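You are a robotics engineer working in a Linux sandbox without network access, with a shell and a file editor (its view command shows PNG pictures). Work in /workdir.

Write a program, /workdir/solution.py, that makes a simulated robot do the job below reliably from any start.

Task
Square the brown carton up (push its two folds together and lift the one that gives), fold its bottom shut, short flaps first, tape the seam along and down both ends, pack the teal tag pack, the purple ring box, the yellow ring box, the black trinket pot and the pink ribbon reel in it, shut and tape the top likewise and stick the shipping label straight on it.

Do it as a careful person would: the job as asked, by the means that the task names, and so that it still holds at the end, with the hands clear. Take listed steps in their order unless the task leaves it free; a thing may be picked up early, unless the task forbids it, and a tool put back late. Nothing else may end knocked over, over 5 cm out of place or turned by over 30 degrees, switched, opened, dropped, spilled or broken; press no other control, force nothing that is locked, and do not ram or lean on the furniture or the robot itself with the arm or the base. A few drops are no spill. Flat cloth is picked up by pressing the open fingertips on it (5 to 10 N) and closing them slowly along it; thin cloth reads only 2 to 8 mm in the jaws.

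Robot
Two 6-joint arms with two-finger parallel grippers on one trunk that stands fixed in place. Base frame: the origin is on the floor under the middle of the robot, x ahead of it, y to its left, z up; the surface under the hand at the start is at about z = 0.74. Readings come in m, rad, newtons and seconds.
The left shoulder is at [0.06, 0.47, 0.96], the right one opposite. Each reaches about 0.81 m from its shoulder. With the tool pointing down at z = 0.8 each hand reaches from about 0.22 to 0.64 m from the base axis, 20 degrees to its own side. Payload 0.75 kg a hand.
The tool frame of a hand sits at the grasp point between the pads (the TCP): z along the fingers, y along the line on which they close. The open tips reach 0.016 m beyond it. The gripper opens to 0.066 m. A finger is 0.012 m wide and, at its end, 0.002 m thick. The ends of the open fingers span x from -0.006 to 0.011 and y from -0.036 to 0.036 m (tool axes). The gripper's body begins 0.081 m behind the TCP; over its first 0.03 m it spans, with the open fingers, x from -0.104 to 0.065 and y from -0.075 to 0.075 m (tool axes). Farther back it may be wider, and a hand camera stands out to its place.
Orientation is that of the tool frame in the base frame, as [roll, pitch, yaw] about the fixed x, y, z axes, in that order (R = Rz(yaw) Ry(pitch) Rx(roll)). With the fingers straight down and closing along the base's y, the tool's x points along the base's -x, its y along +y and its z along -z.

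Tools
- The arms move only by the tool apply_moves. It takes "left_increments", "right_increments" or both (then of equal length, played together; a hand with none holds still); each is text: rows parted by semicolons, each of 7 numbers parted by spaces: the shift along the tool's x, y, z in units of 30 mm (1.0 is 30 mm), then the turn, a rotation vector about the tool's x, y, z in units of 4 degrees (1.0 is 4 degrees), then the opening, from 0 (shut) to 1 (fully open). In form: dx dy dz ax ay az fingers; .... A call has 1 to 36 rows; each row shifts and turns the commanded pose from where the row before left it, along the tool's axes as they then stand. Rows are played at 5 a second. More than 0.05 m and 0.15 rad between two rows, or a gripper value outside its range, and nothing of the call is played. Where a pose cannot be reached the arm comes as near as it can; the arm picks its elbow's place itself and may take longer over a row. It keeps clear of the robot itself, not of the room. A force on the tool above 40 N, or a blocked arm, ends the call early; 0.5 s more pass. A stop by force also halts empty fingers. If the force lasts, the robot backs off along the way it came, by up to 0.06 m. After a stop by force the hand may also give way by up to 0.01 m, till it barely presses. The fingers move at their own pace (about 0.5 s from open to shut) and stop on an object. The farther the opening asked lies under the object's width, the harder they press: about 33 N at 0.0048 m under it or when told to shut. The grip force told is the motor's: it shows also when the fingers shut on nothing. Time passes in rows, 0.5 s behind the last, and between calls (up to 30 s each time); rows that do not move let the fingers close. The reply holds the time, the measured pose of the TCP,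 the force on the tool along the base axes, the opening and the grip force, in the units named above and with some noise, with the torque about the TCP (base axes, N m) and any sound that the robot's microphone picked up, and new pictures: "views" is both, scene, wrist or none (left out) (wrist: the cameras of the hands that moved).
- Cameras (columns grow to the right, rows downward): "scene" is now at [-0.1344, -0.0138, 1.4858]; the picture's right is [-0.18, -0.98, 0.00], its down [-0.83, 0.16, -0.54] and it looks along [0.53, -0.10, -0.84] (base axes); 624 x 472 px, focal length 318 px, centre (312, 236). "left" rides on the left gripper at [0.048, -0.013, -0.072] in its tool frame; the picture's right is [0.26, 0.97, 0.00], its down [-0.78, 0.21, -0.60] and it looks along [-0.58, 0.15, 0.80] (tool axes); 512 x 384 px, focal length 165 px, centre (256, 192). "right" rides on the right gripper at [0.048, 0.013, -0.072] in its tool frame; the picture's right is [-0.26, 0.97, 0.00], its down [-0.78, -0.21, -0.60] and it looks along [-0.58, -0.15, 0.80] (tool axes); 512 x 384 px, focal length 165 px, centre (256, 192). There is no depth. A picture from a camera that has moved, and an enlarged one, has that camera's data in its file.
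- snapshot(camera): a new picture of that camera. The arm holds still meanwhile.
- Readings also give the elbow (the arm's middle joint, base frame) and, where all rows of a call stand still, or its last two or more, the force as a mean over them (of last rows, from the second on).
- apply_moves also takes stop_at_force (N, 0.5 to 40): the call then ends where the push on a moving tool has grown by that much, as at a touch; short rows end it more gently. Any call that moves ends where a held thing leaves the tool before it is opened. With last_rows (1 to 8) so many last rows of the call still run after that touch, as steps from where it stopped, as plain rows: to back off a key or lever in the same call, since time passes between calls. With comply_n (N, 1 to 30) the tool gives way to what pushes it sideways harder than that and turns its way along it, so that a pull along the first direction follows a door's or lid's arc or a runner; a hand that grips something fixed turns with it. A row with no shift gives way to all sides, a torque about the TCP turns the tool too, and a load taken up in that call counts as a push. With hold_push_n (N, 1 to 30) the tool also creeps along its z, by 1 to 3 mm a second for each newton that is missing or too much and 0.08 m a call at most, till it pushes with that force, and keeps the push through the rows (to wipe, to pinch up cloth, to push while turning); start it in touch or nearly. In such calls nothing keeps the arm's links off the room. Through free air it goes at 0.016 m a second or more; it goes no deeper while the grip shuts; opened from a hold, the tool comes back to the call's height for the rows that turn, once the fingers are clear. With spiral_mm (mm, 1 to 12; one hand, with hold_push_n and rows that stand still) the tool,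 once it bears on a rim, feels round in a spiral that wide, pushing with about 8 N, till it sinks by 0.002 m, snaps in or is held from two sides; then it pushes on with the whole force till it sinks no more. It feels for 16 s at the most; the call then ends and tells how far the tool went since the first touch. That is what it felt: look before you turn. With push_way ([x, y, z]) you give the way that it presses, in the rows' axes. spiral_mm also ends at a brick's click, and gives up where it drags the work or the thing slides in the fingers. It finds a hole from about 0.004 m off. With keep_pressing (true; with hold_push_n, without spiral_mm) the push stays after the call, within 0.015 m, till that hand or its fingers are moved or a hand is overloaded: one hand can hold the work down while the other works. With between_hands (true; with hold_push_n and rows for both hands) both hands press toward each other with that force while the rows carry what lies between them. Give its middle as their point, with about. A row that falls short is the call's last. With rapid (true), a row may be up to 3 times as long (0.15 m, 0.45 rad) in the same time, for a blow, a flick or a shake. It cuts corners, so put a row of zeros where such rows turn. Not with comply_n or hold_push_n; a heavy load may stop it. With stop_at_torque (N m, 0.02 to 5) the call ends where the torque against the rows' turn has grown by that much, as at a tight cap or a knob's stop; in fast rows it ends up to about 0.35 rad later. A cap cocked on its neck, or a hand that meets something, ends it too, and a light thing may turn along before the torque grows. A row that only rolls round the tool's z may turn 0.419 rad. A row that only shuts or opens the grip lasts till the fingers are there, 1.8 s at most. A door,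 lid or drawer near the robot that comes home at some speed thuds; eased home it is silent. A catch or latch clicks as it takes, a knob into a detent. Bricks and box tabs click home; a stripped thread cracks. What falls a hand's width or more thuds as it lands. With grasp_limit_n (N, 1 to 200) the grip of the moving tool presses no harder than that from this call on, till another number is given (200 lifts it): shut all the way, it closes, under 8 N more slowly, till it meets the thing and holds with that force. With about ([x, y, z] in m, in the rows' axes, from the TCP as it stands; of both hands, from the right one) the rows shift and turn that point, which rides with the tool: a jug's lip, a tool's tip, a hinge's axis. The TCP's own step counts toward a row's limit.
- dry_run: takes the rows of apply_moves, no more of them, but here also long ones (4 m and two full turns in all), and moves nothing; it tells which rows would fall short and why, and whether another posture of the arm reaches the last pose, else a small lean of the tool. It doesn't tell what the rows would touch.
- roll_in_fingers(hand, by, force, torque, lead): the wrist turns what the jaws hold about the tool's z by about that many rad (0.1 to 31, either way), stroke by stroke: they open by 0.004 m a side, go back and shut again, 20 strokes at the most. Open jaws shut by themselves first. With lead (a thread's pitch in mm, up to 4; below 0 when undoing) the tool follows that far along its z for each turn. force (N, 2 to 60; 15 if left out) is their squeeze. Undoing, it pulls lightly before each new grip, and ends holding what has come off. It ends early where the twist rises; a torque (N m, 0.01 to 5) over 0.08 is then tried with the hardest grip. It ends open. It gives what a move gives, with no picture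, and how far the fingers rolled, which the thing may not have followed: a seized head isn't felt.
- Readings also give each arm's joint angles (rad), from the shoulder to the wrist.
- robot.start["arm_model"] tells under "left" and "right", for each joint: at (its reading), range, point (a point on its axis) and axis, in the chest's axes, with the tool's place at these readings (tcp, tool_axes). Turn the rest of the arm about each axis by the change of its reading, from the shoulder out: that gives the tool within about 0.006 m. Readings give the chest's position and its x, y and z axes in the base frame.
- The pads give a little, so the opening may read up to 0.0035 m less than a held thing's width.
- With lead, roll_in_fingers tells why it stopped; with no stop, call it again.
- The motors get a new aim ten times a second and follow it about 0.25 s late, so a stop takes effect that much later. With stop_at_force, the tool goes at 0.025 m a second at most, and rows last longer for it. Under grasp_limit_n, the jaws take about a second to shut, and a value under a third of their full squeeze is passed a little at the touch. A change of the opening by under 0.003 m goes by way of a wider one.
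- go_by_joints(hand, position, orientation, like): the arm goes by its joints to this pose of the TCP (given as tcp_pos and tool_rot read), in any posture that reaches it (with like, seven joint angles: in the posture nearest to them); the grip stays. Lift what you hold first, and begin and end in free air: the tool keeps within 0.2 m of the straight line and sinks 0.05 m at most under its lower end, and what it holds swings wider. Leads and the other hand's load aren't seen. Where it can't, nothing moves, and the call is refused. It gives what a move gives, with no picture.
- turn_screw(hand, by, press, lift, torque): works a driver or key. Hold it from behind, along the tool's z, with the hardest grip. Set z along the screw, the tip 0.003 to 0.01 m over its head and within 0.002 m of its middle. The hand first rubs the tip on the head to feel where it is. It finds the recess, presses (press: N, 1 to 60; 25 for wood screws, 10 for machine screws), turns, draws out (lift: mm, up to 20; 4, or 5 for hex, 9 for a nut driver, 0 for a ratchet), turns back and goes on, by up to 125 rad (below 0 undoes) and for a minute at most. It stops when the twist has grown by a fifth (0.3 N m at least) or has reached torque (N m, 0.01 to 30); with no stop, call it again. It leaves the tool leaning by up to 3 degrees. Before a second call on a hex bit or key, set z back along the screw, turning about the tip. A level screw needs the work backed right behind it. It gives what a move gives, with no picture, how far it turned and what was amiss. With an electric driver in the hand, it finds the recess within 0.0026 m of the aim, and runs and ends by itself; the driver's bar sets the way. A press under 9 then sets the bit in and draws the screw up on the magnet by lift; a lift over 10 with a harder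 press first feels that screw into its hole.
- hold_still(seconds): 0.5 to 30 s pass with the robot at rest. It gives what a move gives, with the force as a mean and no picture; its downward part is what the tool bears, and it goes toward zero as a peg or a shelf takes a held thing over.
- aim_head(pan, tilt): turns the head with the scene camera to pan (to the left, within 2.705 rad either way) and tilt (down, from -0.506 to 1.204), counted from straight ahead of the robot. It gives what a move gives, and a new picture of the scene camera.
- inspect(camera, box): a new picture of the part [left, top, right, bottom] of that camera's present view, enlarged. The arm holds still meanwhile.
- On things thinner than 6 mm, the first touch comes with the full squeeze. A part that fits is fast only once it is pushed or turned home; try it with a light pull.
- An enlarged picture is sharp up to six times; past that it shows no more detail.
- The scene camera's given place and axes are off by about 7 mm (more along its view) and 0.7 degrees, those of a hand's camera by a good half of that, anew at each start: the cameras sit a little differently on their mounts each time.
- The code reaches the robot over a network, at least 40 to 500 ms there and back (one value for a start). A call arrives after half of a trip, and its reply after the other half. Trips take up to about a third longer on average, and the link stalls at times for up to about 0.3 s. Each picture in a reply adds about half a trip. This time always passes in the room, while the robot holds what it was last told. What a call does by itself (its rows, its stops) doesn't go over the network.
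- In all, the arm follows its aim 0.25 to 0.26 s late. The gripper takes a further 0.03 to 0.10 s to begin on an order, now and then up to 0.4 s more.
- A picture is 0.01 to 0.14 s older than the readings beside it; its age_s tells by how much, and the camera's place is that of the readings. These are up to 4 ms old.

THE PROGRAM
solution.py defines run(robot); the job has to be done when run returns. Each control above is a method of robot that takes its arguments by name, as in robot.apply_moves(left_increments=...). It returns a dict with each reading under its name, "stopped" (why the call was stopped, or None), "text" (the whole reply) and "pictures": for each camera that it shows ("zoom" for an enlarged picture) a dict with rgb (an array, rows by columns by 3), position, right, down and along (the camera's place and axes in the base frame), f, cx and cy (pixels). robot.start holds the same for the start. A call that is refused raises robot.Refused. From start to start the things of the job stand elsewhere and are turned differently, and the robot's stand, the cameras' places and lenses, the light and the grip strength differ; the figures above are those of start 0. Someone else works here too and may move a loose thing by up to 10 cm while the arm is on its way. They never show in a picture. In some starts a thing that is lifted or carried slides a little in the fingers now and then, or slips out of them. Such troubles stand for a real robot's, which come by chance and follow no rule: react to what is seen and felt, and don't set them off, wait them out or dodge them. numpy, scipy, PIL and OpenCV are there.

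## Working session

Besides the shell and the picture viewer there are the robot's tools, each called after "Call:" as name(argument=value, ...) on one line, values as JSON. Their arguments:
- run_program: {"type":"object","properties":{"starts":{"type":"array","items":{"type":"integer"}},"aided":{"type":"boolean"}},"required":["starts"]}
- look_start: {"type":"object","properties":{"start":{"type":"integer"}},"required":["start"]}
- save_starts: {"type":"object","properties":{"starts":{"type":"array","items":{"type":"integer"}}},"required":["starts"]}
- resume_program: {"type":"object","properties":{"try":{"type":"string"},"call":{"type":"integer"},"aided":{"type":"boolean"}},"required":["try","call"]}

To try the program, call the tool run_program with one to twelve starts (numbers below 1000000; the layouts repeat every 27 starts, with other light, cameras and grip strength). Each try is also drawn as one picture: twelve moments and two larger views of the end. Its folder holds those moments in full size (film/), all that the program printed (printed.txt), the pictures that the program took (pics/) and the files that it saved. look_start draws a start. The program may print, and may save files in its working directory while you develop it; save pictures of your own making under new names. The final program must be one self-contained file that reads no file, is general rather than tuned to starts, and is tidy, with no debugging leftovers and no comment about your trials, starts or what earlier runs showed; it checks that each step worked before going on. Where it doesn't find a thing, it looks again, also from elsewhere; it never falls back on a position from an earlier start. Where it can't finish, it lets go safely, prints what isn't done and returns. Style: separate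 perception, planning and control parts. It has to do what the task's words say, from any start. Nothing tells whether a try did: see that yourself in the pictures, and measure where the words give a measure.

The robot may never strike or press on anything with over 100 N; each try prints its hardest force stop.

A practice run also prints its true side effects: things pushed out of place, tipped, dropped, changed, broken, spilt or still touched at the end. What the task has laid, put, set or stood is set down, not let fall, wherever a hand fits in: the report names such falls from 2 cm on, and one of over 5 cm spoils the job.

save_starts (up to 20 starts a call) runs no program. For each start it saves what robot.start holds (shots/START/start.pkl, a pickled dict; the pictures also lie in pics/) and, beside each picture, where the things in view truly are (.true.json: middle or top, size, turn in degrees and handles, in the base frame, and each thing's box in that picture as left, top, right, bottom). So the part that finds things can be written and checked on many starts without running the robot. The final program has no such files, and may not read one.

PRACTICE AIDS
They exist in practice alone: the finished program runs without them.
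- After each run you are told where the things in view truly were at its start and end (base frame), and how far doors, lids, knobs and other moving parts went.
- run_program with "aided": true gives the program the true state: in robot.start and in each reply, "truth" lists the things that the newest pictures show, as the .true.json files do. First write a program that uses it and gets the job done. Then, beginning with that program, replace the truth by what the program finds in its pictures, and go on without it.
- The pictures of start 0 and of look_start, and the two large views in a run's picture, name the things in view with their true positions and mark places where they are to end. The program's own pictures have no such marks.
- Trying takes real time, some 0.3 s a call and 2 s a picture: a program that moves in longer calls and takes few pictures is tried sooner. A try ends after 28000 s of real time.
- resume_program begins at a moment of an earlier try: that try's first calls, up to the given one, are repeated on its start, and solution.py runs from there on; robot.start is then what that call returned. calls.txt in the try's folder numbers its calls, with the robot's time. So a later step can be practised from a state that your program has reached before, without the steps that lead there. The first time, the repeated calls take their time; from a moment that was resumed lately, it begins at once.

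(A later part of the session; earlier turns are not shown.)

```bash
cd /workdir && sed -n 1,620p src/p_job.py
```

```text
# ======================================================================================
# The job
# ======================================================================================

def both(pose, hands=HANDS):
    return {hand: pose(hand) for hand in hands}


class Job:
    """Each step looks at the work and says whether it is done; if not, it takes the next action toward that."""

    def __init__(self, robot):
        self.driver = Driver(robot)
        self.eyes = Eyes(self.driver)
        self.carton = Carton('lying', 0.42, -0.12, rad(-90), 2)
        self.goods = {}  # by name, the frames of those that are not yet packed
        self.board = self.label = self.gun = self.places = None
        self.gun_aside = np.zeros(3)  # how far the tape gun has been laid out of the way
        self.gun_stowed = True  # False from going for the tape gun until it's laid back
        self.roller = None  # while the tape gun is held
        self.held = None  # while a good is held: the hand, the good and the grip that it was taken with
        self.doubted = None  # where the last look before a grip did not show the good
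        self.creased = False  # whether the upper short flaps have been folded far in
        self.peeled = False  # whether the left hand holds the label
        self.pressed = False  # whether the label has been pressed down

    def steps(self):
        packing = [('pack the ' + good.name, lambda good=good: self.pack(good), 8) for good in GOODS]
        return [('calibrate the cameras', self.calibrate, 3), ('find the things', self.survey, 2),
                ('square the carton up', self.square_up, 12), ('shut and tape the bottom', self.seal, 18),
                ('turn the carton over', self.turn_over, 10), ('open the top', self.open_top, 7), *packing,
                ('shut and tape the top', self.seal, 18), ('stick the label on', self.stick_label, 5),
                ('put the tape gun back', self.stow_gun, 4)]

    @property
    def closing(self):
        return self.places.closing[self.carton.stance]

    def persist(self, step, rounds):
        for _ in range(rounds):
            try:
                self.mark()  # DEV
                if step():
                    return True
            except Trouble as trouble:
                print('Trying again, as %s.' % trouble)
                if not self.withdraw():
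                    break
        return False

    # ---- Getting out of the way, and looking ----

    def park(self, hands=HANDS):
        self.driver.glide(both(lambda hand: PARKED * MIRROR[hand], hands))

    def clear_off(self, hands=HANDS):
        """Draw the hands back along their fingers, lift them over the work and park them."""
        def way(hand):
            arm = self.driver.arms[hand]
            if np.abs(arm.posture - PARKED * MIRROR[hand]).max() < 0.1:
                return [arm.posture]
            back = arm.model.carried(arm.posture, -0.05 * arm.aim.R[:, 2])
            return [back, arm.model.carried(back, max(0, 1.02 - arm.model.tool(back).p[2]) * Z), PARKED * MIRROR[hand]]

        self.driver.glide(both(way, hands))

    def withdraw(self):
        """Put back what is held, let go of the carton and park. Says whether that was done."""
        for _ in range(3):
            try:
                if self.roller:
                    self.put_gun_back()
                if self.held:
                    self.put_good_back()
                for hand, arm in self.driver.arms.items():
                    if arm.opening < 0.03 and not (hand == 'left' and self.peeled):
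                        self.driver.grip(hand, min(OPEN, max(0.035, arm.width + 0.012)))
                self.clear_off()
                return True
            except Trouble as trouble:
                print('Withdrawing again, as %s.' % trouble)
        return False

    def views(self, point, radius, hands=HANDS):
        """Pictures of a place: as things stand, then with the free hands out of the way, then from those hands."""
        yield self.eyes.zoom(point, radius)
        if hands:
            self.clear_off(hands)
        yield self.eyes.zoom(point, radius + 0.05)
        for hand in hands:
            self.driver.glide({hand: SURVEY[2 if SIDE[hand] * point[1] < 0.3 else 0] * MIRROR[hand]})
            picture = self.eyes.look(hand)
            self.park([hand])
            yield picture

    def see(self, thing, centre, reach, hands=HANDS):
        floor = self.floor if isinstance(thing, Good) else lambda point: centre[2]
        for picture in self.views(centre + thing.height * Z, reach + 0.06, hands):
            frame, quality = thing.find(picture, centre, reach, floor)
            if quality > thing.sure_fit:
                return frame
        raise Trouble('the %s is not to be seen' % thing.name)

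    def floor(self, point):
        on_board = self.board is None or np.all(np.abs(self.board.local(point)[:2]) < BOARD_HALF[:2])
        return TABLE + BOARD_HEIGHT * on_board

    def see_carton(self, *others, free=HANDS):
        """Look for the carton as it is expected, then farther around and also as the others."""
        expected = self.carton
        found, quality = find_carton(self.eyes.zoom(expected.mouth.p, 0.2), [expected], 0.03, rad(10))
        if quality < 0.52 or not found.is_at(expected.place, 0.025, 12):
            for picture in self.views(expected.walls.p, 0.3, free):
                found, quality = find_carton(picture, [expected, *others], 0.16, rad(45))
                if quality > 0.4:
                    found, quality = max((found, quality), find_carton(self.eyes.zoom(found.mouth.p, 0.2), [found], 0.01, 0.05),
                                         key=lambda result: result[1])
                if quality > 0.45:
                    break
            else:
                raise Trouble('the carton is not to be seen')
        self.carton = found
        self.told(found, quality)  # DEV
        return found

    def confirm_carton(self):
        """With the hands about to touch the carton, make sure that it's still where it was seen."""
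        now = carton_now(self.eyes.zoom(self.carton.mouth.p, 0.27), self.carton)
        if not now.is_at(self.carton.place, 0.012, 5):
            self.carton = now
            raise Trouble('the carton is no longer where it was seen')

    def calibrate(self):
        self.eyes.aim_head(-0.12, 0.88)
        shots = []
        for posture in SURVEY:
            self.driver.glide(both(lambda hand: posture * MIRROR[hand]))
            self.driver.call('hold_still', seconds=0.5)
            shots += [self.eyes.raw(hand) for hand in HANDS]
        self.park()
        for point, radius in (((0.7, -0.1, 0.87), 0.17), ((0.47, 0.17, 0.77), 0.17), ((0.45, -0.3, 0.76), 0.22)):
            shots.append(self.eyes.raw('scene', self.eyes.box_around(vec(*point), radius)))
        return self.eyes.learn(shots) < 0.012

    def survey(self):
        self.goods = {good.name: self.see(good, vec(0.42, 0.16, TABLE), 0.18) for good in GOODS}
        middle = np.mean([frame.p for frame in self.goods.values()], 0)
        for picture in self.views(middle, 0.2):
            board, quality = fit_rigid(Edges(picture), BOARD, level(*middle[:2], 0), 0.05, math.pi / 2)
            if quality > 0.45:
                self.board, self.places = board, Places(board)
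                self.label = self.see(LABEL, vec(0.62, 0.15, TABLE + FEEDER_HEIGHT), 0.16)
                self.gun = self.see(GUN, vec(0.5, -0.5, TABLE), 0.2)
                return True
        raise Trouble('the board is not to be seen')

    # ---- Squaring the carton up ----

    def square_up(self):
        if not self.stow_gun():
            return False
        other = Carton('upended', *self.places.shearing.p[:2], 0, 35) if self.carton.stance == 'lying' else \
            Carton('lying', 0, 0, 0, 30).at(self.places.flat)
        carton = self.see_carton(other)
        if carton.stance == 'upended':
            if abs(carton.shear - 90) < 7:
                return True
            self.pinch()
            self.shear()
        elif carton.shear > 23 and carton.is_at(self.places.flat.shifted(0.04 * X), 0.06, 20):
            self.stand_up()
            self.see_carton(free=[])
            self.pinch(['left'])
            self.shear()
        elif carton.shear > 9 and carton.is_at(self.places.flat, 0.05, 20):
            self.squeeze()
        elif self.places.gun_shift(self.gun).any() and not self.gun_aside.any():
            self.take_gun()
            self.put_gun_back(self.places.gun_shift(self.gun))
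        elif not self.places.is_laid_out(carton.place) or set(self.drag_holds()) - set(self.eyes.calibration.touches):
            self.drag()
        elif carton.far > -12:
            self.bend_flap()
        else:
            self.lift_fold()
        return False

    def drag_holds(self):
        return drag_holds(self.carton.place, self.places.flat, self.surroundings())

    def drag(self):
        """Slide the flat carton to the work place under the finger tips; their height on it refines the calibration."""
        d, start, goal = self.driver, self.carton.place, self.places.flat
        holds = self.drag_holds()
        spots = {hand: drag_spot(x) for hand, (x, _) in holds.items()}
        if 'right' not in holds:
            raise Trouble('the carton is out of reach')
        if 'left' not in holds:
            goal = start.shifted(goal.at(drag_spot(-0.06)) - start.at(drag_spot(-0.06)))

        def tips(sheet, up=0.0):
            return both(lambda hand: drag_pose(sheet, hand, *holds[hand], up), holds)

        d.glide({hand: [tips(start, 0.12)[hand], tips(start, 0.04)[hand]] for hand in holds}, opening=SHUT)
        self.confirm_carton()
        ways = both(lambda hand: np.linalg.norm(goal.at(spots[hand]) - start.at(spots[hand])) + 0.005, holds)
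        press = both(lambda hand: -(4 + 7.5 * ways[hand] / max(ways.values())) * Z, holds)
        d.go(tips(start, 0.012), speed=0.08)
        d.move(tips(start), speed=0.05)
        d.move(tips(start), push=press)
        ends = both(lambda hand: goal.at(start.local(d.arms[hand].pose.p)), holds)
        aims = tips(goal)
        for _ in range(3):
            d.move(aims, push=press, speed=0.05, rest=1)
            print('  short', [((ends[h] - d.arms[h].pose.p) * 1000).round() for h in holds])  # DEV
            aims = both(lambda hand: aims[hand].shifted((ends[hand] - d.arms[hand].pose.p) * (1, 1, 0)), holds)
        d.move(tips(goal), push=press, speed=0.05, rest=1)
        self.show('dragged', holds)  # DEV
        touches = both(lambda hand: (d.arms[hand].read_joints, lowest_spot(d.arms[hand].pose.R), goal.at(spots[hand])[2]), holds)
        print('  touch', {h: round(1000 * (d.arms[h].pose.at(t[1])[2] - t[2]), 1) for h, t in touches.items()}, holds)  # DEV
        d.go(tips(goal, 0.05))
        self.carton = self.carton.at(goal)
        if self.carton.shear <= 9:
            self.eyes.calibration.touches.update(touches)
            self.eyes.refit()

    def slip_under_flap(self, sheet):
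        """Feel with the right hand's lower finger for the gap between the two layers of flaps."""
        d = self.driver
        for up in (0, 0.0015, -0.0015, 0.003):
            for radius in (0.085, 0.08):
                d.go({'right': flap_scoop(sheet, radius, up=up)}, speed=0.04, rest=1)
            d.move({'right': flap_scoop(sheet, 0.064, up=up)}, speed=0.025, rest=1)
            self.show('under %s' % up, ['right'])  # DEV
            if (d.right.aim.p - d.right.pose.p) @ sheet.R[:, 1] < 0.007:
                return
        raise Trouble('the finger does not get under the flap')

    def bend_flap(self):
        """Bend the upper left flap up, so that the one under it can be held down."""
        d, sheet = self.driver, self.carton.place
        (x, y, lean), _ = roomiest('left', WALL_PINS, self.surroundings(), 0.04, lambda *pin: [wall_pin(sheet, *pin, up) for up in (0.04, 0)])
        flap = sheet.shifted((x + 0.025) / 2 * sheet.R[:, 0])
        print('  pin', x, lean, _)  # DEV
        d.glide({'left': wall_pin(sheet, -0.09, y, lean, 0.13), 'right': flap_scoop(flap, 0.09, up=0.1, x=0.05)}, opening={'left': 0.04, 'right': OPEN})
        d.go({'left': wall_pin(sheet, x, y, lean, 0.04), 'right': flap_scoop(flap, 0.09, up=0.054)})
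        self.confirm_carton()
        d.go({'left': wall_pin(sheet, x, y, lean, 0.016), 'right': flap_scoop(flap, 0.09, up=0.014)}, speed=0.08)
        d.move({'left': wall_pin(sheet, x, y, lean)}, speed=0.05)
        d.move({'left': wall_pin(sheet, x, y, lean)}, push={'left': -14 * Z})
        self.slip_under_flap(flap)
        d.move({'right': [flap_scoop(flap, 0.06, angle) for angle in (8, 25, 45, 60)]}, speed=0.05, rest=5)
        d.move({'right': [flap_scoop(flap, 0.06, 45), flap_scoop(flap, 0.065, 25), flap_scoop(flap, 0.095, 10)]}, speed=0.05)
        d.go({'left': wall_pin(sheet, x - 0.015, y, lean, 0.11), 'right': flap_scoop(flap, 0.095, up=0.06, x=0.04)})
        self.park(['right'])
        self.carton = self.carton.but(far=-20)

    def lift_fold(self):
        """Hold the lower layer down and lift the right fold, which gives, out of the dead flat."""
        d, sheet = self.driver, self.carton.place
        pinned = sheet.shifted(0.012 * self.places.stretch * Y)
        d.glide({'left': [flap_pin(pinned, -0.135, 0.12), flap_pin(pinned, -0.135, 0.05)],
                 'right': [fold_scoop(sheet, 0.16, up=0.12), fold_scoop(sheet, 0.162, up=0.05)]},
                opening={'left': SHUT, 'right': OPEN})
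        self.confirm_carton()
        d.go({'left': flap_pin(pinned, -0.135, 0.012), 'right': fold_scoop(sheet, 0.162, up=0.012)}, speed=0.06)
        d.go({'left': flap_pin(pinned, -0.128, 0.004), 'right': fold_scoop(sheet, 0.162, up=0.004)}, speed=0.04)
        d.move({'left': [flap_pin(pinned, -0.11, 0.004), flap_pin(pinned, -0.11, 0)]}, speed=0.04)
        d.move({'left': flap_pin(pinned, -0.11, 0)}, push={'left': -16 * Z})
        d.go({'right': fold_scoop(sheet, 0.16)}, speed=0.03, rest=1)
        d.move({'right': fold_scoop(sheet, 0.145)}, speed=0.04)
        self.show('under', ['right'])  # DEV
        arc = ((0.145, 5), (0.143, 10), (0.139, 20), (0.136, 35), (0.136, 50))
        d.move({'right': [fold_scoop(sheet, *spot) for spot in arc]}, speed=0.05)
        self.show('lifted')  # DEV
        d.move({'right': [fold_scoop(sheet, 0.136, angle) for angle in (35, 20)]}, speed=0.05)
        d.move({'right': [fold_scoop(sheet, 0.14, 8), fold_scoop(sheet, 0.17, up=0.027, lean=35)]}, speed=0.06)
        d.go({'left': [flap_pin(pinned, -0.14, 0.012), flap_pin(pinned, -0.14, 0.1)], 'right': fold_scoop(sheet, 0.19, up=0.09, lean=10)})
        self.carton = self.carton.but(shear=16)

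    def squeeze(self):
        """Push the two folds together until the carton is square, and let it spring back."""
        d, sheet, rest = self.driver, self.carton.place.shifted(-0.018 * self.places.stretch * X), self.carton.shear
< truncated lines 284-340 >
...d.go({hand: poses[3] for hand, poses in ways.items()}, speed=0.06)

        def closing(hand):
            splays = np.interp((0.4, 0.68, 0.92, 1), (0, 1), (rests[hand], leans[hand] - 3))
            if hand not in hands:
                return [flap_grip(carton, hand, splay) for splay in splays]
            return [(flap_grip(carton, hand, splay, leans[hand]), opening) for splay, opening in zip(splays, (0.03, 0.015, 0.006, SHUT))]

        d.move(both(closing), rest=2)
        self.check_pinch(HANDS)
        self.carton = carton.but(left=3 - leans['left'], right=3 - leans['right'])

    def check_pinch(self, hands):
        print('  pinch', [round(self.driver.arms[hand].width * 1000, 1) for hand in hands])  # DEV
        if not all(0.0008 < self.driver.arms[hand].width < 0.012 for hand in hands):
            raise Trouble('a flap is not in the fingers')

    def shape(self, *stages, up=0.004, **options):
        """With both long flaps pinched, take the carton through the given stages, a little off the table."""
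        self.driver.move(both(lambda hand: [flap_grip(stage, hand, -getattr(stage, hand)).shifted(up * Z) for stage in stages]), **options)
        self.carton = stages[-1]

    def shear(self):
        """Shear the pinched carton well past square, as it springs back, and bring it to the closing place."""
        carton = self.carton.but(left=-25 - 8 * self.places.stretch, right=-25).at(self.places.shearing)
        peak = 152 if carton.shear < 90 else 70
        self.shape(*(carton.but(shear=shear) for shear in np.linspace(carton.shear, peak, 8)), speed=0.05, rest=24)
        self.shape(*(carton.but(shear=shear) for shear in np.linspace(peak, 90, 5)), speed=0.05)
        self.splay(self.closing)

    def splay(self, place, left=72, right=102):
        """Bend the pinched long flaps outward, so that they stay out of the way, and leave the carton at the place."""
        start, up = self.carton, 0.09 if self.carton.stance == 'upright' else 0.004
        self.shape(start, up=up, speed=0.08)
        self.shape(start.at(self.closing), up=up, speed=0.06)
        self.shape(*(self.carton.but(left=start.left - share * (left + start.left), right=start.right - share * (right + start.right))
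                     for share in np.linspace(0.2, 1, 5)), up=up, rest=12)
        eased = self.carton.but(left=-0.53 * left - 2, right=-0.53 * right - 4)
        self.shape(eased.but(left=(eased.left - left) / 2, right=(eased.right - right) / 2), eased, up=up)
        self.set_down(place, min(up, 0.03))

    def set_down(self, place, up):
        """Carry the pinched carton to the place and let go."""
        d, carton = self.driver, self.carton.at(place)
        self.shape(carton, up=up, speed=0.1)
        self.shape(carton, up=0.001, speed=0.06)
        d.move(both(lambda hand: (d.arms[hand].aim, 0.04)), rest=2)
        d.go(both(lambda hand: d.arms[hand].aim.backed(0.06)))
        self.clear_off()

    # ---- Shutting and taping ----

    def seal(self):
        carton = self.see_carton()
        folded, placed = min(carton.left, carton.right), carton.is_at(self.closing, 0.025, 8)
        if folded > 70 and placed and self.is_taped():
            return True
        if not self.stow_gun():
            return False
        if folded > 10 and not (placed and gun_room(carton.mouth) > 0.08):
            self.carry(carton, 0 * Z, -10, 60, 0.02)
        elif folded > 70:
            self.driver.glide({'left': straddle(carton.mouth, 0.07)}, opening=OPEN)
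            self.confirm_carton()
            self.bear_down(straddle(carton.mouth, 0))
            self.tape()
        elif max(carton.left, carton.right) > 20:
            self.fold()
            self.tape()
        elif carton.left > -15 or carton.right > -35:
            self.pinch()
            self.splay(self.closing)
        elif not placed:
            self.pinch()
            self.set_down(self.closing, 0.006)
        elif carton.near < 52 or not self.creased:
            self.crease_short_flaps()
        else:
            self.fold()
            self.tape()
        return False

    def crease_short_flaps(self):
        """Fold the short flaps far in, so that they stay half shut."""
        d, mouth = self.driver, self.carton.mouth
        starts = both(lambda hand: -40) if self.carton.stance == 'upright' else {'left': 0, 'right': min(0, self.carton.far)}

        def push(hand, angle, out=0.0, up=0.0):
            lean = np.interp(angle, (0, 60, 135), vec(32, 23, 15) + 6 * self.places.stretch if hand == 'left' else (32, 23, 21))
            return short_flap_push(mouth, hand, angle, 1, lean, out, up)

        d.glide(both(lambda hand: [push(hand, starts[hand], 0.028, 0.05).shifted(back * (Z + SIDE[hand] * Y)) for back in (0.05, 0)]), opening=SHUT)
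        self.confirm_carton()
        d.go(both(lambda hand: push(hand, starts[hand], 0.028)))
        d.move(both(lambda hand: [push(hand, angle) for angle in (starts[hand], 0, 20, 40, 60, 80, 100, 115, 127)]), speed=0.08, rest=45)
        self.show('creased')  # DEV
        self.creased = max(d.left.lag, d.right.lag) < 0.02
        d.move(both(lambda hand: [push(hand, angle) for angle in (105, 85, 65, 45)]), speed=0.08)
        d.go(both(lambda hand: push(hand, 20, up=0.055)))
        self.carton = self.carton.but(near=62, far=62)
        self.clear_off()

    def fold(self):
        """Shut the short flaps, then the long ones, and leave the left hand holding them down."""
        d, carton, mouth = self.driver, self.carton, self.carton.mouth
        self.creased = False
        starts = both(lambda hand: min(55, getattr(carton, hand) - 12))
        outside = both(lambda hand: [long_flap_push(mouth, hand, starts[hand], 0.04, 0.09), long_flap_push(mouth, hand, starts[hand], 0.03)])

        def close(hand, force):
            stages = [starts[hand], *(angle for angle in (40, 62, 82, 90) if angle > starts[hand])]
            for first, last in zip(stages, stages[1:]):
                arc = [long_flap_push(mouth, hand, angle) for angle in np.linspace(first, last, 2 + int(last - first) // 15)]
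                d.move({hand: arc}, speed=0.06, rest=1, push={hand: -force * (last == 90) * Z})
                self.show('closed %d' % last, [hand])  # DEV
                if d.arms[hand].lag > 0.015:
                    raise Trouble('the %s flap does not go down' % hand)

        if carton.left < 35:
            d.glide({'left': outside['left'], 'right': [wedge(mouth, 0.11), wedge(mouth, 0.06)]}, opening=OPEN)
            self.confirm_carton()
            d.go({'left': outside['left'][1], 'right': wedge(mouth, 0.035)})
            self.wedge_short_flaps()
            close('left', 14)
            d.grip('right', 0.02)
            d.go({'right': wedge(mouth, 0.1)})
        else:
            d.glide({'left': outside['left']}, opening=OPEN)
            self.confirm_carton()
            close('left', 14)
        self.carton = carton.but(left=90, near=95, far=95)
        d.glide({'right': outside['right']}, opening=OPEN)
        d.go({'right': outside['right'][1]})
        close('right', 12)
        self.carton = self.carton.but(right=90)
        d.go({'left': [long_flap_push(mouth, 'left', 70), long_flap_push(mouth, 'left', 45), long_flap_push(mouth, 'left', 35, up=0.035),
                       long_flap_push(mouth, 'left', 35, up=0.035).shifted(-0.07 * X)]})
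        d.glide({'left': d.left.nearest(straddle(mouth, 0.07))})
        self.bear_down(straddle(mouth, 0))
        d.go({'right': long_flap_push(mouth, 'right', 90, 0.05, 0.06)})
        self.park(['right'])
        self.show('straddled', ['left'])  # DEV
        picture = self.eyes.zoom(mouth.p, 0.2)
        self.carton = carton_now(picture, self.carton.but(shear=90))
        self.told(self.carton, 0)  # DEV
        if d.left.lag > 0.012 or find_carton(picture, [self.carton], 0.005, 0.02)[0].right < 75:
            raise Trouble('the long flaps do not stay shut')

    def wedge_short_flaps(self):
        """Take both short flaps down by their edges. Edges that have slid up the fingers force these together."""
        d = self.driver
        for along, least_width in ((0, 0.041), (-0.002, 0.041), (0.002, 0.041), (0, 0.034)):
            mouth = self.carton.mouth.shifted(along * X)
            d.go({'right': (wedge(mouth, 0.035), OPEN)}, rest=2)
            d.move({'right': (wedge(mouth, -0.003), 0.06)}, speed=0.04)
            for up, opening in ((-0.005, 0.06), (-0.016, 0.053), (-0.028, 0.047)):
                d.move({'right': (wedge(mouth, up), opening)}, speed=0.03, rest=1, push={'right': -8 * Z})
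            self.show('wedged', ['right'])  # DEV
            if d.right.width > least_width and d.right.pose.p[2] < d.right.aim.p[2] - 0.002:
                return
            d.grip('right', 0.02)
            d.go({'right': wedge(mouth, 0.035)}, speed=0.06)
        raise Trouble('the short flaps do not go down')

    def bear_down(self, pose):
        """Hold the carton down with the left hand."""
        self.driver.move({'left': pose}, speed=0.06)
        self.driver.move({'left': pose}, push={'left': -22 * Z})

    def take_gun(self):
        """Pick the gun up by its handle, loosely at first, so that it sinks against the hand and can slip no further."""
        d, model = self.driver, ARMS['right']
        self.gun_stowed = False
        for _ in range(4):
            seen = self.see(GUN, self.gun.p, 0.12, ['right'])
            self.gun, q = seen, gun_pick(seen)
            high = model.carried(q, vec(-0.02, 0, 0.13))
            d.glide({'right': [np.r_[high[:4], max(high[4], 0.3), high[5]], high, model.carried(q, vec(-0.01, 0, 0.05))]}, opening=OPEN)
            now, quality = GUN.find(self.eyes.look('right'), self.gun.p, 0.12)
            if quality < 0.4 or now.gap(self.gun)[0] < 0.012 and now.gap(self.gun)[1] < rad(8):
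                d.glide({'right': q}, speed=0.06)
                if 0.018 < d.grip('right', SHUT, grasp_limit_n=9) < 0.027:
                    break
                d.grip('right', OPEN, grasp_limit_n=200)
            self.clear_off(['right'])
        else:
            raise Trouble('the tape gun cannot be gripped')
        self.roller = Roller(d, self.eyes)
        d.glide({'right': [model.carried(q, up * Z) for up in (0.06, 0.12)]}, speed=0.05)
        d.grip('right', SHUT, grasp_limit_n=200)
        d.call('hold_still', seconds=1)
        self.roller.hold = self.roller.look()

    def put_gun_back(self, aside=0 * Z):
        d, model = self.driver, ARMS['right']
        if d.right.width > 0.015:
            self.gun, self.gun_aside = self.gun.shifted(aside - self.gun_aside), aside
            q = gun_pick(self.gun @ Pose(-GUN_CREEP * X))
            if d.right.aim.gap(model.tool(q))[0] > 0.16:
                if self.carton.mouth.local(d.right.aim.at(self.roller.hold.p))[1] > -0.1:
                    self.roller.lift_off()
                self.clear_off(['left'])
                ready = model.solve(self.roller.tool_for(gun_ready(self.carton.mouth)))
                d.glide({'right': [model.carried((d.right.posture + ready) / 2, 0.05 * (X + Z)), ready, model.carried(q, 0.17 * Z)]})
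            d.glide({'right': model.carried(q, 0.1 * Z)})
            d.glide({'right': [model.carried(q, up * Z) for up in (0.05, 0.001)]}, speed=0.04)
            self.show('gun down', ['right'])  # DEV
            if d.right.pose.gap(model.tool(q))[0] > 0.025:
                raise Trouble('the tape gun does not go down on the table')
            self.gun_stowed = d.right.width > 0.015
        self.roller = None
        d.right.carry()
        d.grip('right', 0.05, grasp_limit_n=200)
        self.clear_off()

    def stow_gun(self):
        """If the tape gun has been dropped, lay it back in its place. Says whether it's there already."""
        if self.gun_stowed:
            return True
        d, home, gun = self.driver, self.gun.shifted(-self.gun_aside), self.see_fallen_gun()
        self.gun, self.gun_aside = home, np.zeros(3)
        shift, angle = (gun @ GUN_LYING.inv()).gap(home)
        print('  stow', round(shift, 3), round(deg(angle)), T('red tape gun'))  # DEV
        self.gun_stowed = shift < 0.025 and angle < rad(12)
        if not self.gun_stowed:
            q, poses = gun_fetch(gun, home, BASE_PLATE + self.carton.figure)
            d.glide({'right': [ARMS['right'].carried(q, 0.1 * Z), q]}, opening=OPEN)
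            d.go({'right': poses[1]}, speed=0.06)
            if not 0.018 < d.grip('right', SHUT, grasp_limit_n=10) < 0.027:
                raise Trouble('the tape gun is not in the fingers')
            self.fetching(poses)  # DEV
            d.move({'right': poses[2:]}, speed=0.08, rest=1)
            d.grip('right', OPEN, grasp_limit_n=200)
            self.clear_off(['right'])
        return self.gun_stowed

    def see_fallen_gun(self):
        centre = vec(0.52, -0.4, TABLE)
        for picture in self.views(centre, 0.36):
            gun, quality = fallen_gun(picture, centre, 0.4)
            if quality > 0.36:
                handle = gun.at(HANDLE_MIDDLE)
                gun, quality = fallen_gun(self.eyes.zoom(gun.at(HUB), 0.22), handle, 0.07)
                if quality > 0.42:
                    return gun
        raise Trouble('the tape gun is not to be seen')

    def tape(self):
        """Lay one strip up the far end, along the seam and down the near end, and cut it there.

        Tape is heard to rip off the roll as it's laid, but for a strip's beginning; where it isn't, the roller presses harder.
        """
        d, model, mouth = self.driver, ARMS['right'], self.carton.mouth
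        if gun_room(mouth) < 0.03:
            raise Trouble('the far end is out of the tape gun\'s reach')
        self.take_gun()
        roller = self.roller
        d.glide({'right': [model.carried(gun_pick(self.gun), 0.17 * Z), model.solve(roller.tool_for(gun_ready(mouth)))]})
        self.mark('gun')  # DEV

        def fly(spots):
            for spot in spots:
                roller.roll(gun_pose(mouth, *spot))

        def lay(spots, force, boosts=(1, 1.15, 1.3)):
            for spot in spots:
                any(roller.press(gun_pose(mouth, *spot), boost * mouth.R @ force) for boost in boosts)

        beyond = gun_pose(mouth, 0.145, 0.025, 20)
        d.go({'right': [roller.tool_for(gun) for gun in (beyond.shifted(vec(0, -0.1, 0.01)), beyond, gun_pose(mouth, 0.14, -0.02, 12))]})
        fly([(0.138, -0.044, 5), (0.128, *UP_FAR_END[0][1:])])
        lay(UP_FAR_END[:1], -5.5 * X, [1])
        lay(UP_FAR_END[1:], -6 * X)
        mouth = mouth.shifted(roller.depth)
        fly(ROUND_FAR_CORNER)
        lay(ALONG_SEAM[:2], -6.5 * Z)
        d.go({'left': [straddle(mouth, 0.05), straddle(mouth, 0.07).shifted(vec(-0.03, 0.12, 0))]})
        self.park(['left'])
        lay(ALONG_SEAM[2:5], -6.5 * Z)
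        d.glide({'left': [top_pin(mouth, 0.12).shifted(0.15 * Y), top_pin(mouth, 0.07).shifted(0.05 * Y)]})
        d.go({'left': top_pin(mouth, 0.02)})
```

```bash
cd /workdir && sed -n 282,342p src/p_job.py; echo ......; sed -n 620,959p src/p_job.py
```

```text
        """Push the two folds together until the carton is square, and let it spring back."""
        d, sheet, rest = self.driver, self.carton.place.shifted(-0.018 * self.places.stretch * X), self.carton.shear
        pushes = {'left': left_fold_push, 'right': right_fold_push}

        def push(hand, shear):
            return pushes[hand](sheet.shifted(np.interp(shear, (30, 60), (0, 1)) * self.places.slide), shear)

        d.glide({'left': [left_fold_push(sheet, rest, 0.013, 0.12), left_fold_push(sheet, rest, 0.013, 0.05)],
                 'right': [right_fold_push(sheet, rest, 0.015).shifted(up * Z) for up in (0.09, 0.05)]}, opening={'left': SHUT, 'right': 0.044})
        self.confirm_carton()
        d.go({'left': left_fold_push(sheet, rest, 0.01, 0.001), 'right': right_fold_push(sheet, rest, 0.012)}, speed=0.05)
        for force, shears in ((3, [rest]), (5, [rest + 5, 30, 45]), (2, [60, 75, 84] + [84] * 8 + [75, 60, 45]), (0, [30])):
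            d.move(both(lambda hand: [push(hand, shear) for shear in shears]),
                   speed=0.06, push=both(lambda hand: SIDE[hand] * force * sheet.R[:, 0]))
        aside = right_fold_push(sheet, 30, 0.02)
        d.go({'left': [left_fold_push(sheet, 30, 0.01, 0.008), left_fold_push(sheet, 30, 0.015, 0.15)], 'right': [aside, aside.shifted(0.08 * Z)]})
        self.carton = self.carton.but(shear=31)

    def stand_up(self):
        """Take the lying carton by its upper long flap and stand it on its top flaps. The hand keeps its hold."""
        d, carton = self.driver, self.carton
        grip = flap_grip(carton, 'right', 0, 33).shifted(0.002 * Z)
        before = grip.shifted(0.004 * Z - 0.037 * carton.place.R[:, 1])
        d.glide({'left': PARKED * MIRROR['left'], 'right': before.shifted(0.07 * Z)}, opening=0.05)
        self.confirm_carton()
        d.go({'right': before})
        d.go({'right': grip}, speed=0.05)
        spot = carton.mouth.local(grip.p)
        d.move({'right': [(Pose(tipped(carton, tilt).at(spot), grip.R), opening)
                          for tilt, opening in ((4, 0.03), (9, 0.016), (14, 0.007), (16, SHUT))]}, speed=0.08, rest=2)
        self.check_pinch(['right'])
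        held = carton.mouth.inv() @ flap_grip(carton, 'right', 3)
        path = [mouth @ held for mouth in raising(carton, self.places.shearing)]
        d.move({'right': path}, speed=0.1, rest=3)
        self.show('hanging', ['right'])  # DEV
        d.move({'right': path[-1].shifted(-0.04 * Z)}, speed=0.05)
        self.carton = Carton('upended', 0, 0, 0, carton.shear + 4, far=carton.far).at(self.places.shearing)
        d.move({'right': path[-1].shifted(-0.007 * Z)}, speed=0.05)

    def pinch(self, hands=HANDS):
        """Take hold of the standing carton's long flaps."""
        d, carton = self.driver, self.carton
        rests = both(lambda hand: -getattr(carton, hand))

        def way(hand, lean):
            grip = flap_grip(carton, hand, rests[hand] + 4, lean)
            out = carton.mouth.R @ vec(0, SIDE[hand] * sin(rests[hand]), cos(rests[hand]))
            return [grip.shifted(0.06 * out + 0.04 * Z + 0.04 * SIDE[hand] * Y), grip.shifted(0.055 * out), grip.shifted(0.04 * out), grip]

        def least_lean(hand):
            leans = max(28, rests[hand] + 3) + vec(0, 8, 16, 24)
            return next((lean for lean in leans if ARMS[hand].reaches(way(hand, lean))), leans[-1])

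        leans = both(least_lean)
        ways = both(lambda hand: way(hand, leans[hand]), hands)
        d.glide({hand: poses[:2] for hand, poses in ways.items()}, opening=0.05)
        self.confirm_carton()
        d.go({hand: poses[2] for hand, poses in ways.items()})
        d.go({hand: poses[3] for hand, poses in ways.items()}, speed=0.06)

        def closing(hand):
......
        d.go({'left': top_pin(mouth, 0.02)})
        self.bear_down(top_pin(mouth, 0))
        lay(ALONG_SEAM[5:], -6.5 * Z)
        self.mark('edge')  # DEV
        fly(ROUND_NEAR_CORNER)
        lay(DOWN_NEAR_END, 6 * X)
        x, z, _ = DOWN_NEAR_END[-1]
        any('snap' in roller.roll(gun_pose(mouth, x, z, lean), mouth.R @ (4 * X)) for lean in (47, 41, 36, 32))
        roller.roll(gun_pose(mouth, x - 0.02, z, 45))
        d.go({'right': roller.tool_for(gun_pose(mouth, -0.165, -0.02, 52))}, speed=0.05)
        self.put_gun_back()
        self.carton = self.carton.but(left=90, right=90)

    def is_taped(self):
        """Look for the tape on the seam and the near end, and with the right hand's camera on the far end."""
        mouth = self.carton.mouth
        picture = self.eyes.zoom(mouth.at(0, 0, -0.02), 0.13)
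        shares = {name: tape_share(picture, mouth, name) for name in ('seam', 'near end')}
        self.driver.glide({'right': [far_end_view(mouth).shifted(vec(-0.04, -0.06, 0.08)), far_end_view(mouth)]}, opening=OPEN)
        shares['far end'] = tape_share(self.eyes.look('right'), mouth, 'far end')
        self.clear_off(['right'])
        print('  shares', shares)  # DEV
        bare = [name for name, share in shares.items() if share < 0.85]
        if bare:
            print('The tape has gaps on the %s.' % ' and the '.join(bare))
        return not bare

    # ---- Turning the carton over and packing it ----

    def turn_over(self):
        if not self.stow_gun():
            return False
        shut = self.carton.but(left=90, near=90, right=90, far=90)
        stances = [shut.but(stance='upended'), shut.but(stance='on end'), Carton('upright', shut.x, shut.y, shut.yaw)]
        carton = self.see_carton(*(other for other in stances if other.stance != shut.stance))
        if carton.stance == 'upright':
            return True
        if carton.stance == 'upended':
            self.carry(stances[1], 0 * Z, -50, 60, 0.06)
        else:
            self.carry(stances[2], vec(-0.025, 0, 0.03), -65, 52, 0.03)
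        return False

    def carry(self, goal, spot, pitch, lean, lift):
        """Clasp the carton at a spot off its middle and set it on the closing place, pitched away to its next stance if the goal has that."""
        d, goal = self.driver, goal.at(self.places.closing[goal.stance])
        start, end = (Pose(carton.walls.p, carton.place.R) for carton in (self.carton, goal))
        swing = 0 if goal.stance == self.carton.stance else 90

        def hands(frame, share, gap=0.0):
            return both(lambda hand: clasp(frame @ Pose(turn(Y, rad(share * swing)) @ spot), hand, pitch + share * swing, gap, lean))

        def aloft(share):
            between = start.toward(end, share)
            return hands(Pose((*between.p[:2], start.p[2] + lift), between.R), share)

        beside = hands(start, 0, 0.04)
        way = both(lambda hand: [aloft(share)[hand] for share in np.linspace(0, 1, 7)])
        d.glide(both(lambda hand: [ARMS[hand].start_for([beside[hand].shifted(up * (Z + 0.5 * SIDE[hand] * Y)), *way[hand]]) for up in (0.1, 0)]),
                opening=OPEN)
        self.confirm_carton()
        press = both(lambda hand: -7 * SIDE[hand] * start.R[:, 1])
        d.go(hands(start, 0, 0.012))
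        d.move(hands(start, 0), speed=0.04)
        d.move(hands(start, 0), push=press, rest=1)
        d.move(aloft(0), push=press, speed=0.08)
        d.move(way, push=press)
        self.carton = goal
        d.move(hands(end.shifted(0.002 * Z), 1), push=press, speed=0.06, rest=1)
        d.go(hands(end, 1, 0.03), speed=0.08)
        d.go({hand: pose.shifted(0.12 * Z) for hand, pose in hands(end, 1, 0.05).items()})
        self.clear_off()

    def open_top(self):
        carton = self.see_carton()
        if max(carton.near, carton.far) > -15 and carton.is_at(self.closing, 0.025, 8):
            self.spread_short_flaps()
        elif max(carton.near, carton.far) > -15:
            self.pinch()
            self.set_down(self.closing, 0.006)
        elif max(carton.left, carton.right) > -38:
            self.pinch()
            self.splay(self.places.packing, left=106)
        else:
            return True
        return False

    def spread_short_flaps(self):
        d, mouth = self.driver, self.carton.mouth.shifted(-0.002 * Z)

        def push(hand, angle, out=0.0, up=0.0):
            return short_flap_push(mouth, hand, angle, -1, 24 + 5 * self.places.stretch * (hand == 'left'), out, up)

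        d.glide(both(lambda hand: push(hand, 0, -0.017, 0.065)), opening=SHUT)
        self.confirm_carton()
        d.go(both(lambda hand: push(hand, 0, -0.017)))
        d.move(both(lambda hand: [push(hand, angle) for angle in (0, -20, -40, -60, -75)]), speed=0.08, rest=5)
        d.move(both(lambda hand: [push(hand, angle) for angle in (-55, -35, -15)]), speed=0.08)
        d.go(both(lambda hand: push(hand, 0, up=0.075)))
        self.carton = self.carton.but(near=-28, far=-32)
        self.clear_off()

    def pack(self, good):
        """The right hand packs; what it cannot take from where it stands, the left hand sets before it."""
        frame = self.see_good(good)
        carton = self.see_carton()
        if not carton.is_at(self.places.packing, 0.03, 10):
            self.pinch()
            self.set_down(self.places.packing, 0.006)
            return False
        lean = math.copysign(15, SLOTS[good.name][1])
        pick = best_pick('right', good, frame, {lean: way_into(carton, good, lean)}, self.obstacles(good))
        if pick:
            return self.put_in(good, *pick)
        if not (self.move_good(good, self.places.relays) or self.slide_good(good) or self.make_room(good)):
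            raise Trouble('no hand can get at the %s' % good.name)
        return False

    def see_good(self, good):
        self.goods[good.name] = self.see(good, self.goods[good.name].p, 0.13)
        return self.goods[good.name]

    def others(self, good):
        return [other for other in GOODS if other is not good and other.name in self.goods]

    def surroundings(self, but=None):
        """The goods, the label's feeder and the robot's own base."""
        return sum((other.body.placed(self.goods[other.name]) for other in self.others(but)), BASE_PLATE + FEEDER.placed(self.label))

    def obstacles(self, good):
        return self.surroundings(good) + self.carton.figure

    def slide_good(self, good):
        """Slide a flat good under the left hand's finger tips to where they have room around it. Says whether that was done."""
        d, frame, obstacles = self.driver, self.goods[good.name], self.obstacles(good)
        ways = ways_down(good, self.places.relays[0], obstacles)
        goal = good.height < 0.6 * good.width and slide_goal(good, frame, ways, obstacles, self.floor)
        if goal:
            print('  slide', (goal.p - frame.p).round(3))  # DEV
            d.glide({'left': [good_pin(frame, good, up) for up in (0.16, 0.08)]}, opening=OPEN)
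            self.confirm_good('left', good)
            d.grip('left', 0.016)
            d.go({'left': good_pin(frame, good, 0.012)}, speed=0.06)
            d.move({'left': good_pin(frame, good)}, speed=0.04)
            for place in (frame, goal):
                d.move({'left': good_pin(place, good)}, speed=0.04, rest=1, push={'left': -4 * Z})
                self.show('slid', ['left'])  # DEV
            self.goods[good.name] = goal
            d.go({'left': good_pin(goal, good, 0.07)})
            self.clear_off(['left'])
        return bool(goal)

    def make_room(self, good):
        """Set one of the good's nearest neighbours on a spare spot. Says whether that was done."""
        frame = self.goods[good.name]
        for other in sorted(self.others(good), key=lambda other: self.see_good(other).gap(frame)[0])[:2]:
            obstacles = self.obstacles(other)
            spots = [spot for spot in self.places.spare if spot.gap(frame)[0] > 0.1]
            if self.move_good(other, sorted(spots, key=lambda spot: -obstacles.distance(other.body.placed(spot).lines[:, 0]))):
                return True
        return False

    def move_good(self, good, spots):
        """With the left hand, set the good on the first of the spots that is free. Says whether that was done."""
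        d, frame, obstacles = self.driver, self.goods[good.name], self.obstacles(good)
        for spot in spots:
            ways = ways_down(good, spot, obstacles) if spot.gap(frame)[0] > 0.02 else {}
            pick = best_pick('left', good, frame, ways, obstacles)
            if pick:
                grip, way = pick
                self.take('left', good, grip, transfer(grip, way))
                d.go({'left': way[:2]})
                self.check_grip()
                d.move({'left': way[2]}, speed=0.05)
                self.let_go(spot, OPEN)
                d.go({'left': way[0]})
                self.clear_off(['left'])
                return True
        return False

    def take(self, hand, good, grip, then):
        """Grip the good, after a last look from just over it, and draw it up."""
        d, model = self.driver, ARMS[hand]
        q = model.start_for([over(grip, 0.09), grip, *then])
        d.glide({hand: [model.carried(q, 0.08 * Z), q]}, opening=good.opening)
        d.go({hand: over(grip, 0.05)})
        self.confirm_good(hand, good)
        d.go({hand: grip}, speed=0.06)
        d.grip(hand, SHUT)
        self.held = hand, good, grip
        self.check_grip()
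        d.go({hand: over(grip, 0.09)})
        self.check_grip()

    def confirm_good(self, hand, good):
        """With the hand about to touch the good, make sure that it's still where it was seen."""
        frame = self.goods[good.name]
        seen_twice = self.doubted is not None and self.doubted.gap(frame)[0] < 0.005
        if not good.is_at(self.eyes.look(hand), frame, 0.012, 0.3 if seen_twice else good.plain_fit):
            self.doubted = frame
            raise Trouble('the %s is no longer where it was seen' % good.name)

    def is_gripped(self):
        hand, good, _ = self.held
        return -0.007 < self.driver.arms[hand].width - good.width < 0.003

    def check_grip(self):
        if not self.is_gripped():
            raise Trouble('the %s is not in the fingers' % self.held[1].name)

    def let_go(self, frame, opening):
        hand, good, _ = self.held
        self.goods[good.name], self.held = frame, None
        self.driver.grip(hand, opening)

    def put_good_back(self):
        """Set the held good down where it was taken; if it has slipped out, it's to be looked for under the hand."""
        d, (hand, good, grip) = self.driver, self.held
        arm = d.arms[hand]
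        print('  BACK', hand, good.name, arm.width, arm.pose, T(good.name))  # DEV
        if arm.width < 0.01:
            return self.let_go(level(*arm.pose.p[:2], 0), good.opening)
        if np.linalg.norm((arm.aim.p - grip.p)[:2]) > 0.03:
            d.go({hand: arm.aim.shifted(max(0, (0.95 if hand == 'right' else 0.86) - arm.aim.p[2]) * Z)})
            d.glide({hand: arm.nearest(over(grip, 0.09))})
        d.move({hand: grip}, speed=0.06)
        self.let_go(self.goods[good.name], OPEN)

    def put_in(self, good, grip, way):
        d, model = self.driver, ARMS['right']
        self.take('right', good, grip, [])
        d.glide({'right': [model.carried(d.right.posture, (way[0].p[2] - d.right.aim.p[2]) * Z), model.start_for(way)]})
        d.go({'right': way[1]})
        self.check_grip()
        d.move({'right': way[2:]}, speed=0.05)
        self.show('set', ['right'])  # DEV
        slot = self.carton.place @ Pose((*SLOTS[good.name][:2], 0.008))
        self.let_go(slot, d.right.width + 0.009)
        d.go({'right': way[1]})
        inside = good.is_at(self.eyes.look('right'), slot, 0.025, 0.28)
        d.go({'right': way[0]})
        self.park(['right'])
        if not inside:
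            raise Trouble('the %s is not seen in the carton' % good.name)
        del self.goods[good.name]
        return True

    # ---- The label ----

    def stick_label(self):
        carton = self.see_carton()
        goal = carton.mouth @ LABEL_SPOT
        label, quality = LABEL.find(self.eyes.zoom(goal.p, 0.15), goal.p, 0.05, lambda point: goal.p[2])
        if self.peeled:
            self.driver.glide({'left': ARMS['left'].start_for([label_held(goal, 36, up=0.1), label_held(goal, 0)])})
            self.lay_label()
        elif quality > 0.4 and self.pressed:
            askew = abs(deg(wrap(label.yaw - goal.yaw, math.pi)))
            print('The label lies %.0f degrees askew, %.0f mm from its spot.' % (askew, 1000 * label.gap(goal)[0]))
            return askew < 8
        elif quality > 0.4:
            self.press_label(Pose(label.p, goal.R))
        elif not carton.is_at(self.closing, 0.04, 15):
            self.carry(carton, 0 * Z, -10, 60, 0.02)
        else:
            self.take_label()
            self.lay_label()
        return False

    def take_label(self):
        """Pinch the end that stands out from the feeder and draw the label off."""
        d = self.driver
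        label = self.label = self.see(LABEL, self.label.p, 0.12)
        grip = label_nip(label)
        course = [*(grip.backed(0.07).shifted(up * Z) for up in (0.1, 0.03)), grip, label_held(self.carton.mouth @ LABEL_SPOT, 0)]
        d.glide({'left': ARMS['left'].chain(course)[:2]}, opening=0.024)
        d.go({'left': grip.backed(0.055).shifted(-0.01 * Z)})
        now, quality = LABEL.find(self.eyes.zoom(label.p, 0.1), label.p, 0.02, lambda point: label.p[2])
        if quality < 0.3 or now.gap(label)[0] > 0.012:
            raise Trouble('the label is no longer where it was seen')
        d.go({'left': grip.backed(0.03).shifted(-0.008 * Z)}, speed=0.06)
        d.go({'left': grip}, speed=0.04)
        self.show('at label', ['left'])  # DEV
        d.move({'left': [(label_nip(label, 0, 0.002), 0.01), (label_held(label, 0), SHUT)]}, speed=0.03, rest=3)
        self.show('pinched', ['left']); print('  ', T('shipping label'))  # DEV
        self.peeled = True
        d.go({'left': [label_nip(label, 0.02, 0.018), label_nip(label, 0.04, 0.07), label_nip(label, 0.1, 0.12)]}, speed=0.05)
        now, quality = LABEL.find(self.eyes.zoom(label.p, 0.1), label.p, 0.02, lambda point: label.p[2])
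        if quality > 0.6 and now.gap(label)[0] < 0.008:
            self.peeled = False
            raise Trouble('the label is still on the feeder')

    def lay_label(self):
        """Lay the label down from its far edge on, and draw the fingers from under it while the other hand holds it."""
        d, goal = self.driver, self.carton.mouth @ LABEL_SPOT
        d.go({'left': label_held(goal, 36, up=0.05)})
        d.glide({'right': label_press(goal, 0.05, 0.13).shifted(-0.06 * Y)}, opening=0.04)
        self.confirm_carton()
        self.snap('hanging')  # DEV
        d.go({'left': label_held(goal, 36, up=0.012)}, speed=0.06)
        d.move({'left': [label_held(goal, droop, 37 - droop / 2) for droop in (34, 26, 18, 10, 2)]}, speed=0.03, rest=1)
        self.snap('laid')  # DEV
        d.go({'right': label_press(goal, 0.035, 0.02)})
        d.move({'right': label_press(goal, 0.035)}, speed=0.04)
        d.move({'right': label_press(goal, 0.035)}, push={'right': -8 * Z}, rest=2)
        self.peeled = False
        opened = d.left.aim.shifted(0.006 * d.left.aim.R[:, 1])
        d.move({'left': (opened, 0.012)}, speed=0.02, rest=2)
        self.snap('opened')  # DEV
        d.go({'left': [opened.shifted(goal.R @ vec(-back, 0, up)) for back, up in ((0.024, 0.002), (0.04, 0.025), (0.05, 0.06))]}, speed=0.04)
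        self.snap('withdrawn')  # DEV
        self.clear_off(['left'])
        self.press_label(goal)

    def press_label(self, label):
        """Dab the label down all over; rubbing would drag the carton along."""
        d = self.driver
        if not d.right.push.any():
            d.glide({'right': [label_press(label, 0.046, up) for up in (0.12, 0.05)]})
        for opening, along in ((0.02, np.linspace(0.046, -0.046, 5)), (0.054, np.linspace(-0.046, 0.046, 5))):
            for x in along:
                d.go({'right': [d.right.aim.shifted(0.012 * Z), (label_press(label, x, 0.012), opening)]}, rest=1)
                d.move({'right': label_press(label, x)}, speed=0.04)
                d.move({'right': label_press(label, x)}, push={'right': -8 * Z}, rest=1)
            self.snap('pressed')  # DEV
        d.go({'right': d.right.aim.shifted(0.02 * Z)})
        self.pressed = True
        self.clear_off()


def run(robot):
    job = Job(robot)
    steps = job.steps()
    for k, (name, step, rounds) in enumerate(steps):
        if not job.persist(step, rounds):
            print('Not done: %s.' % '; '.join(name for name, _, _ in steps[k:]))
            break
    else:
        print('The carton is packed, taped and labelled.')
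    job.withdraw()
```

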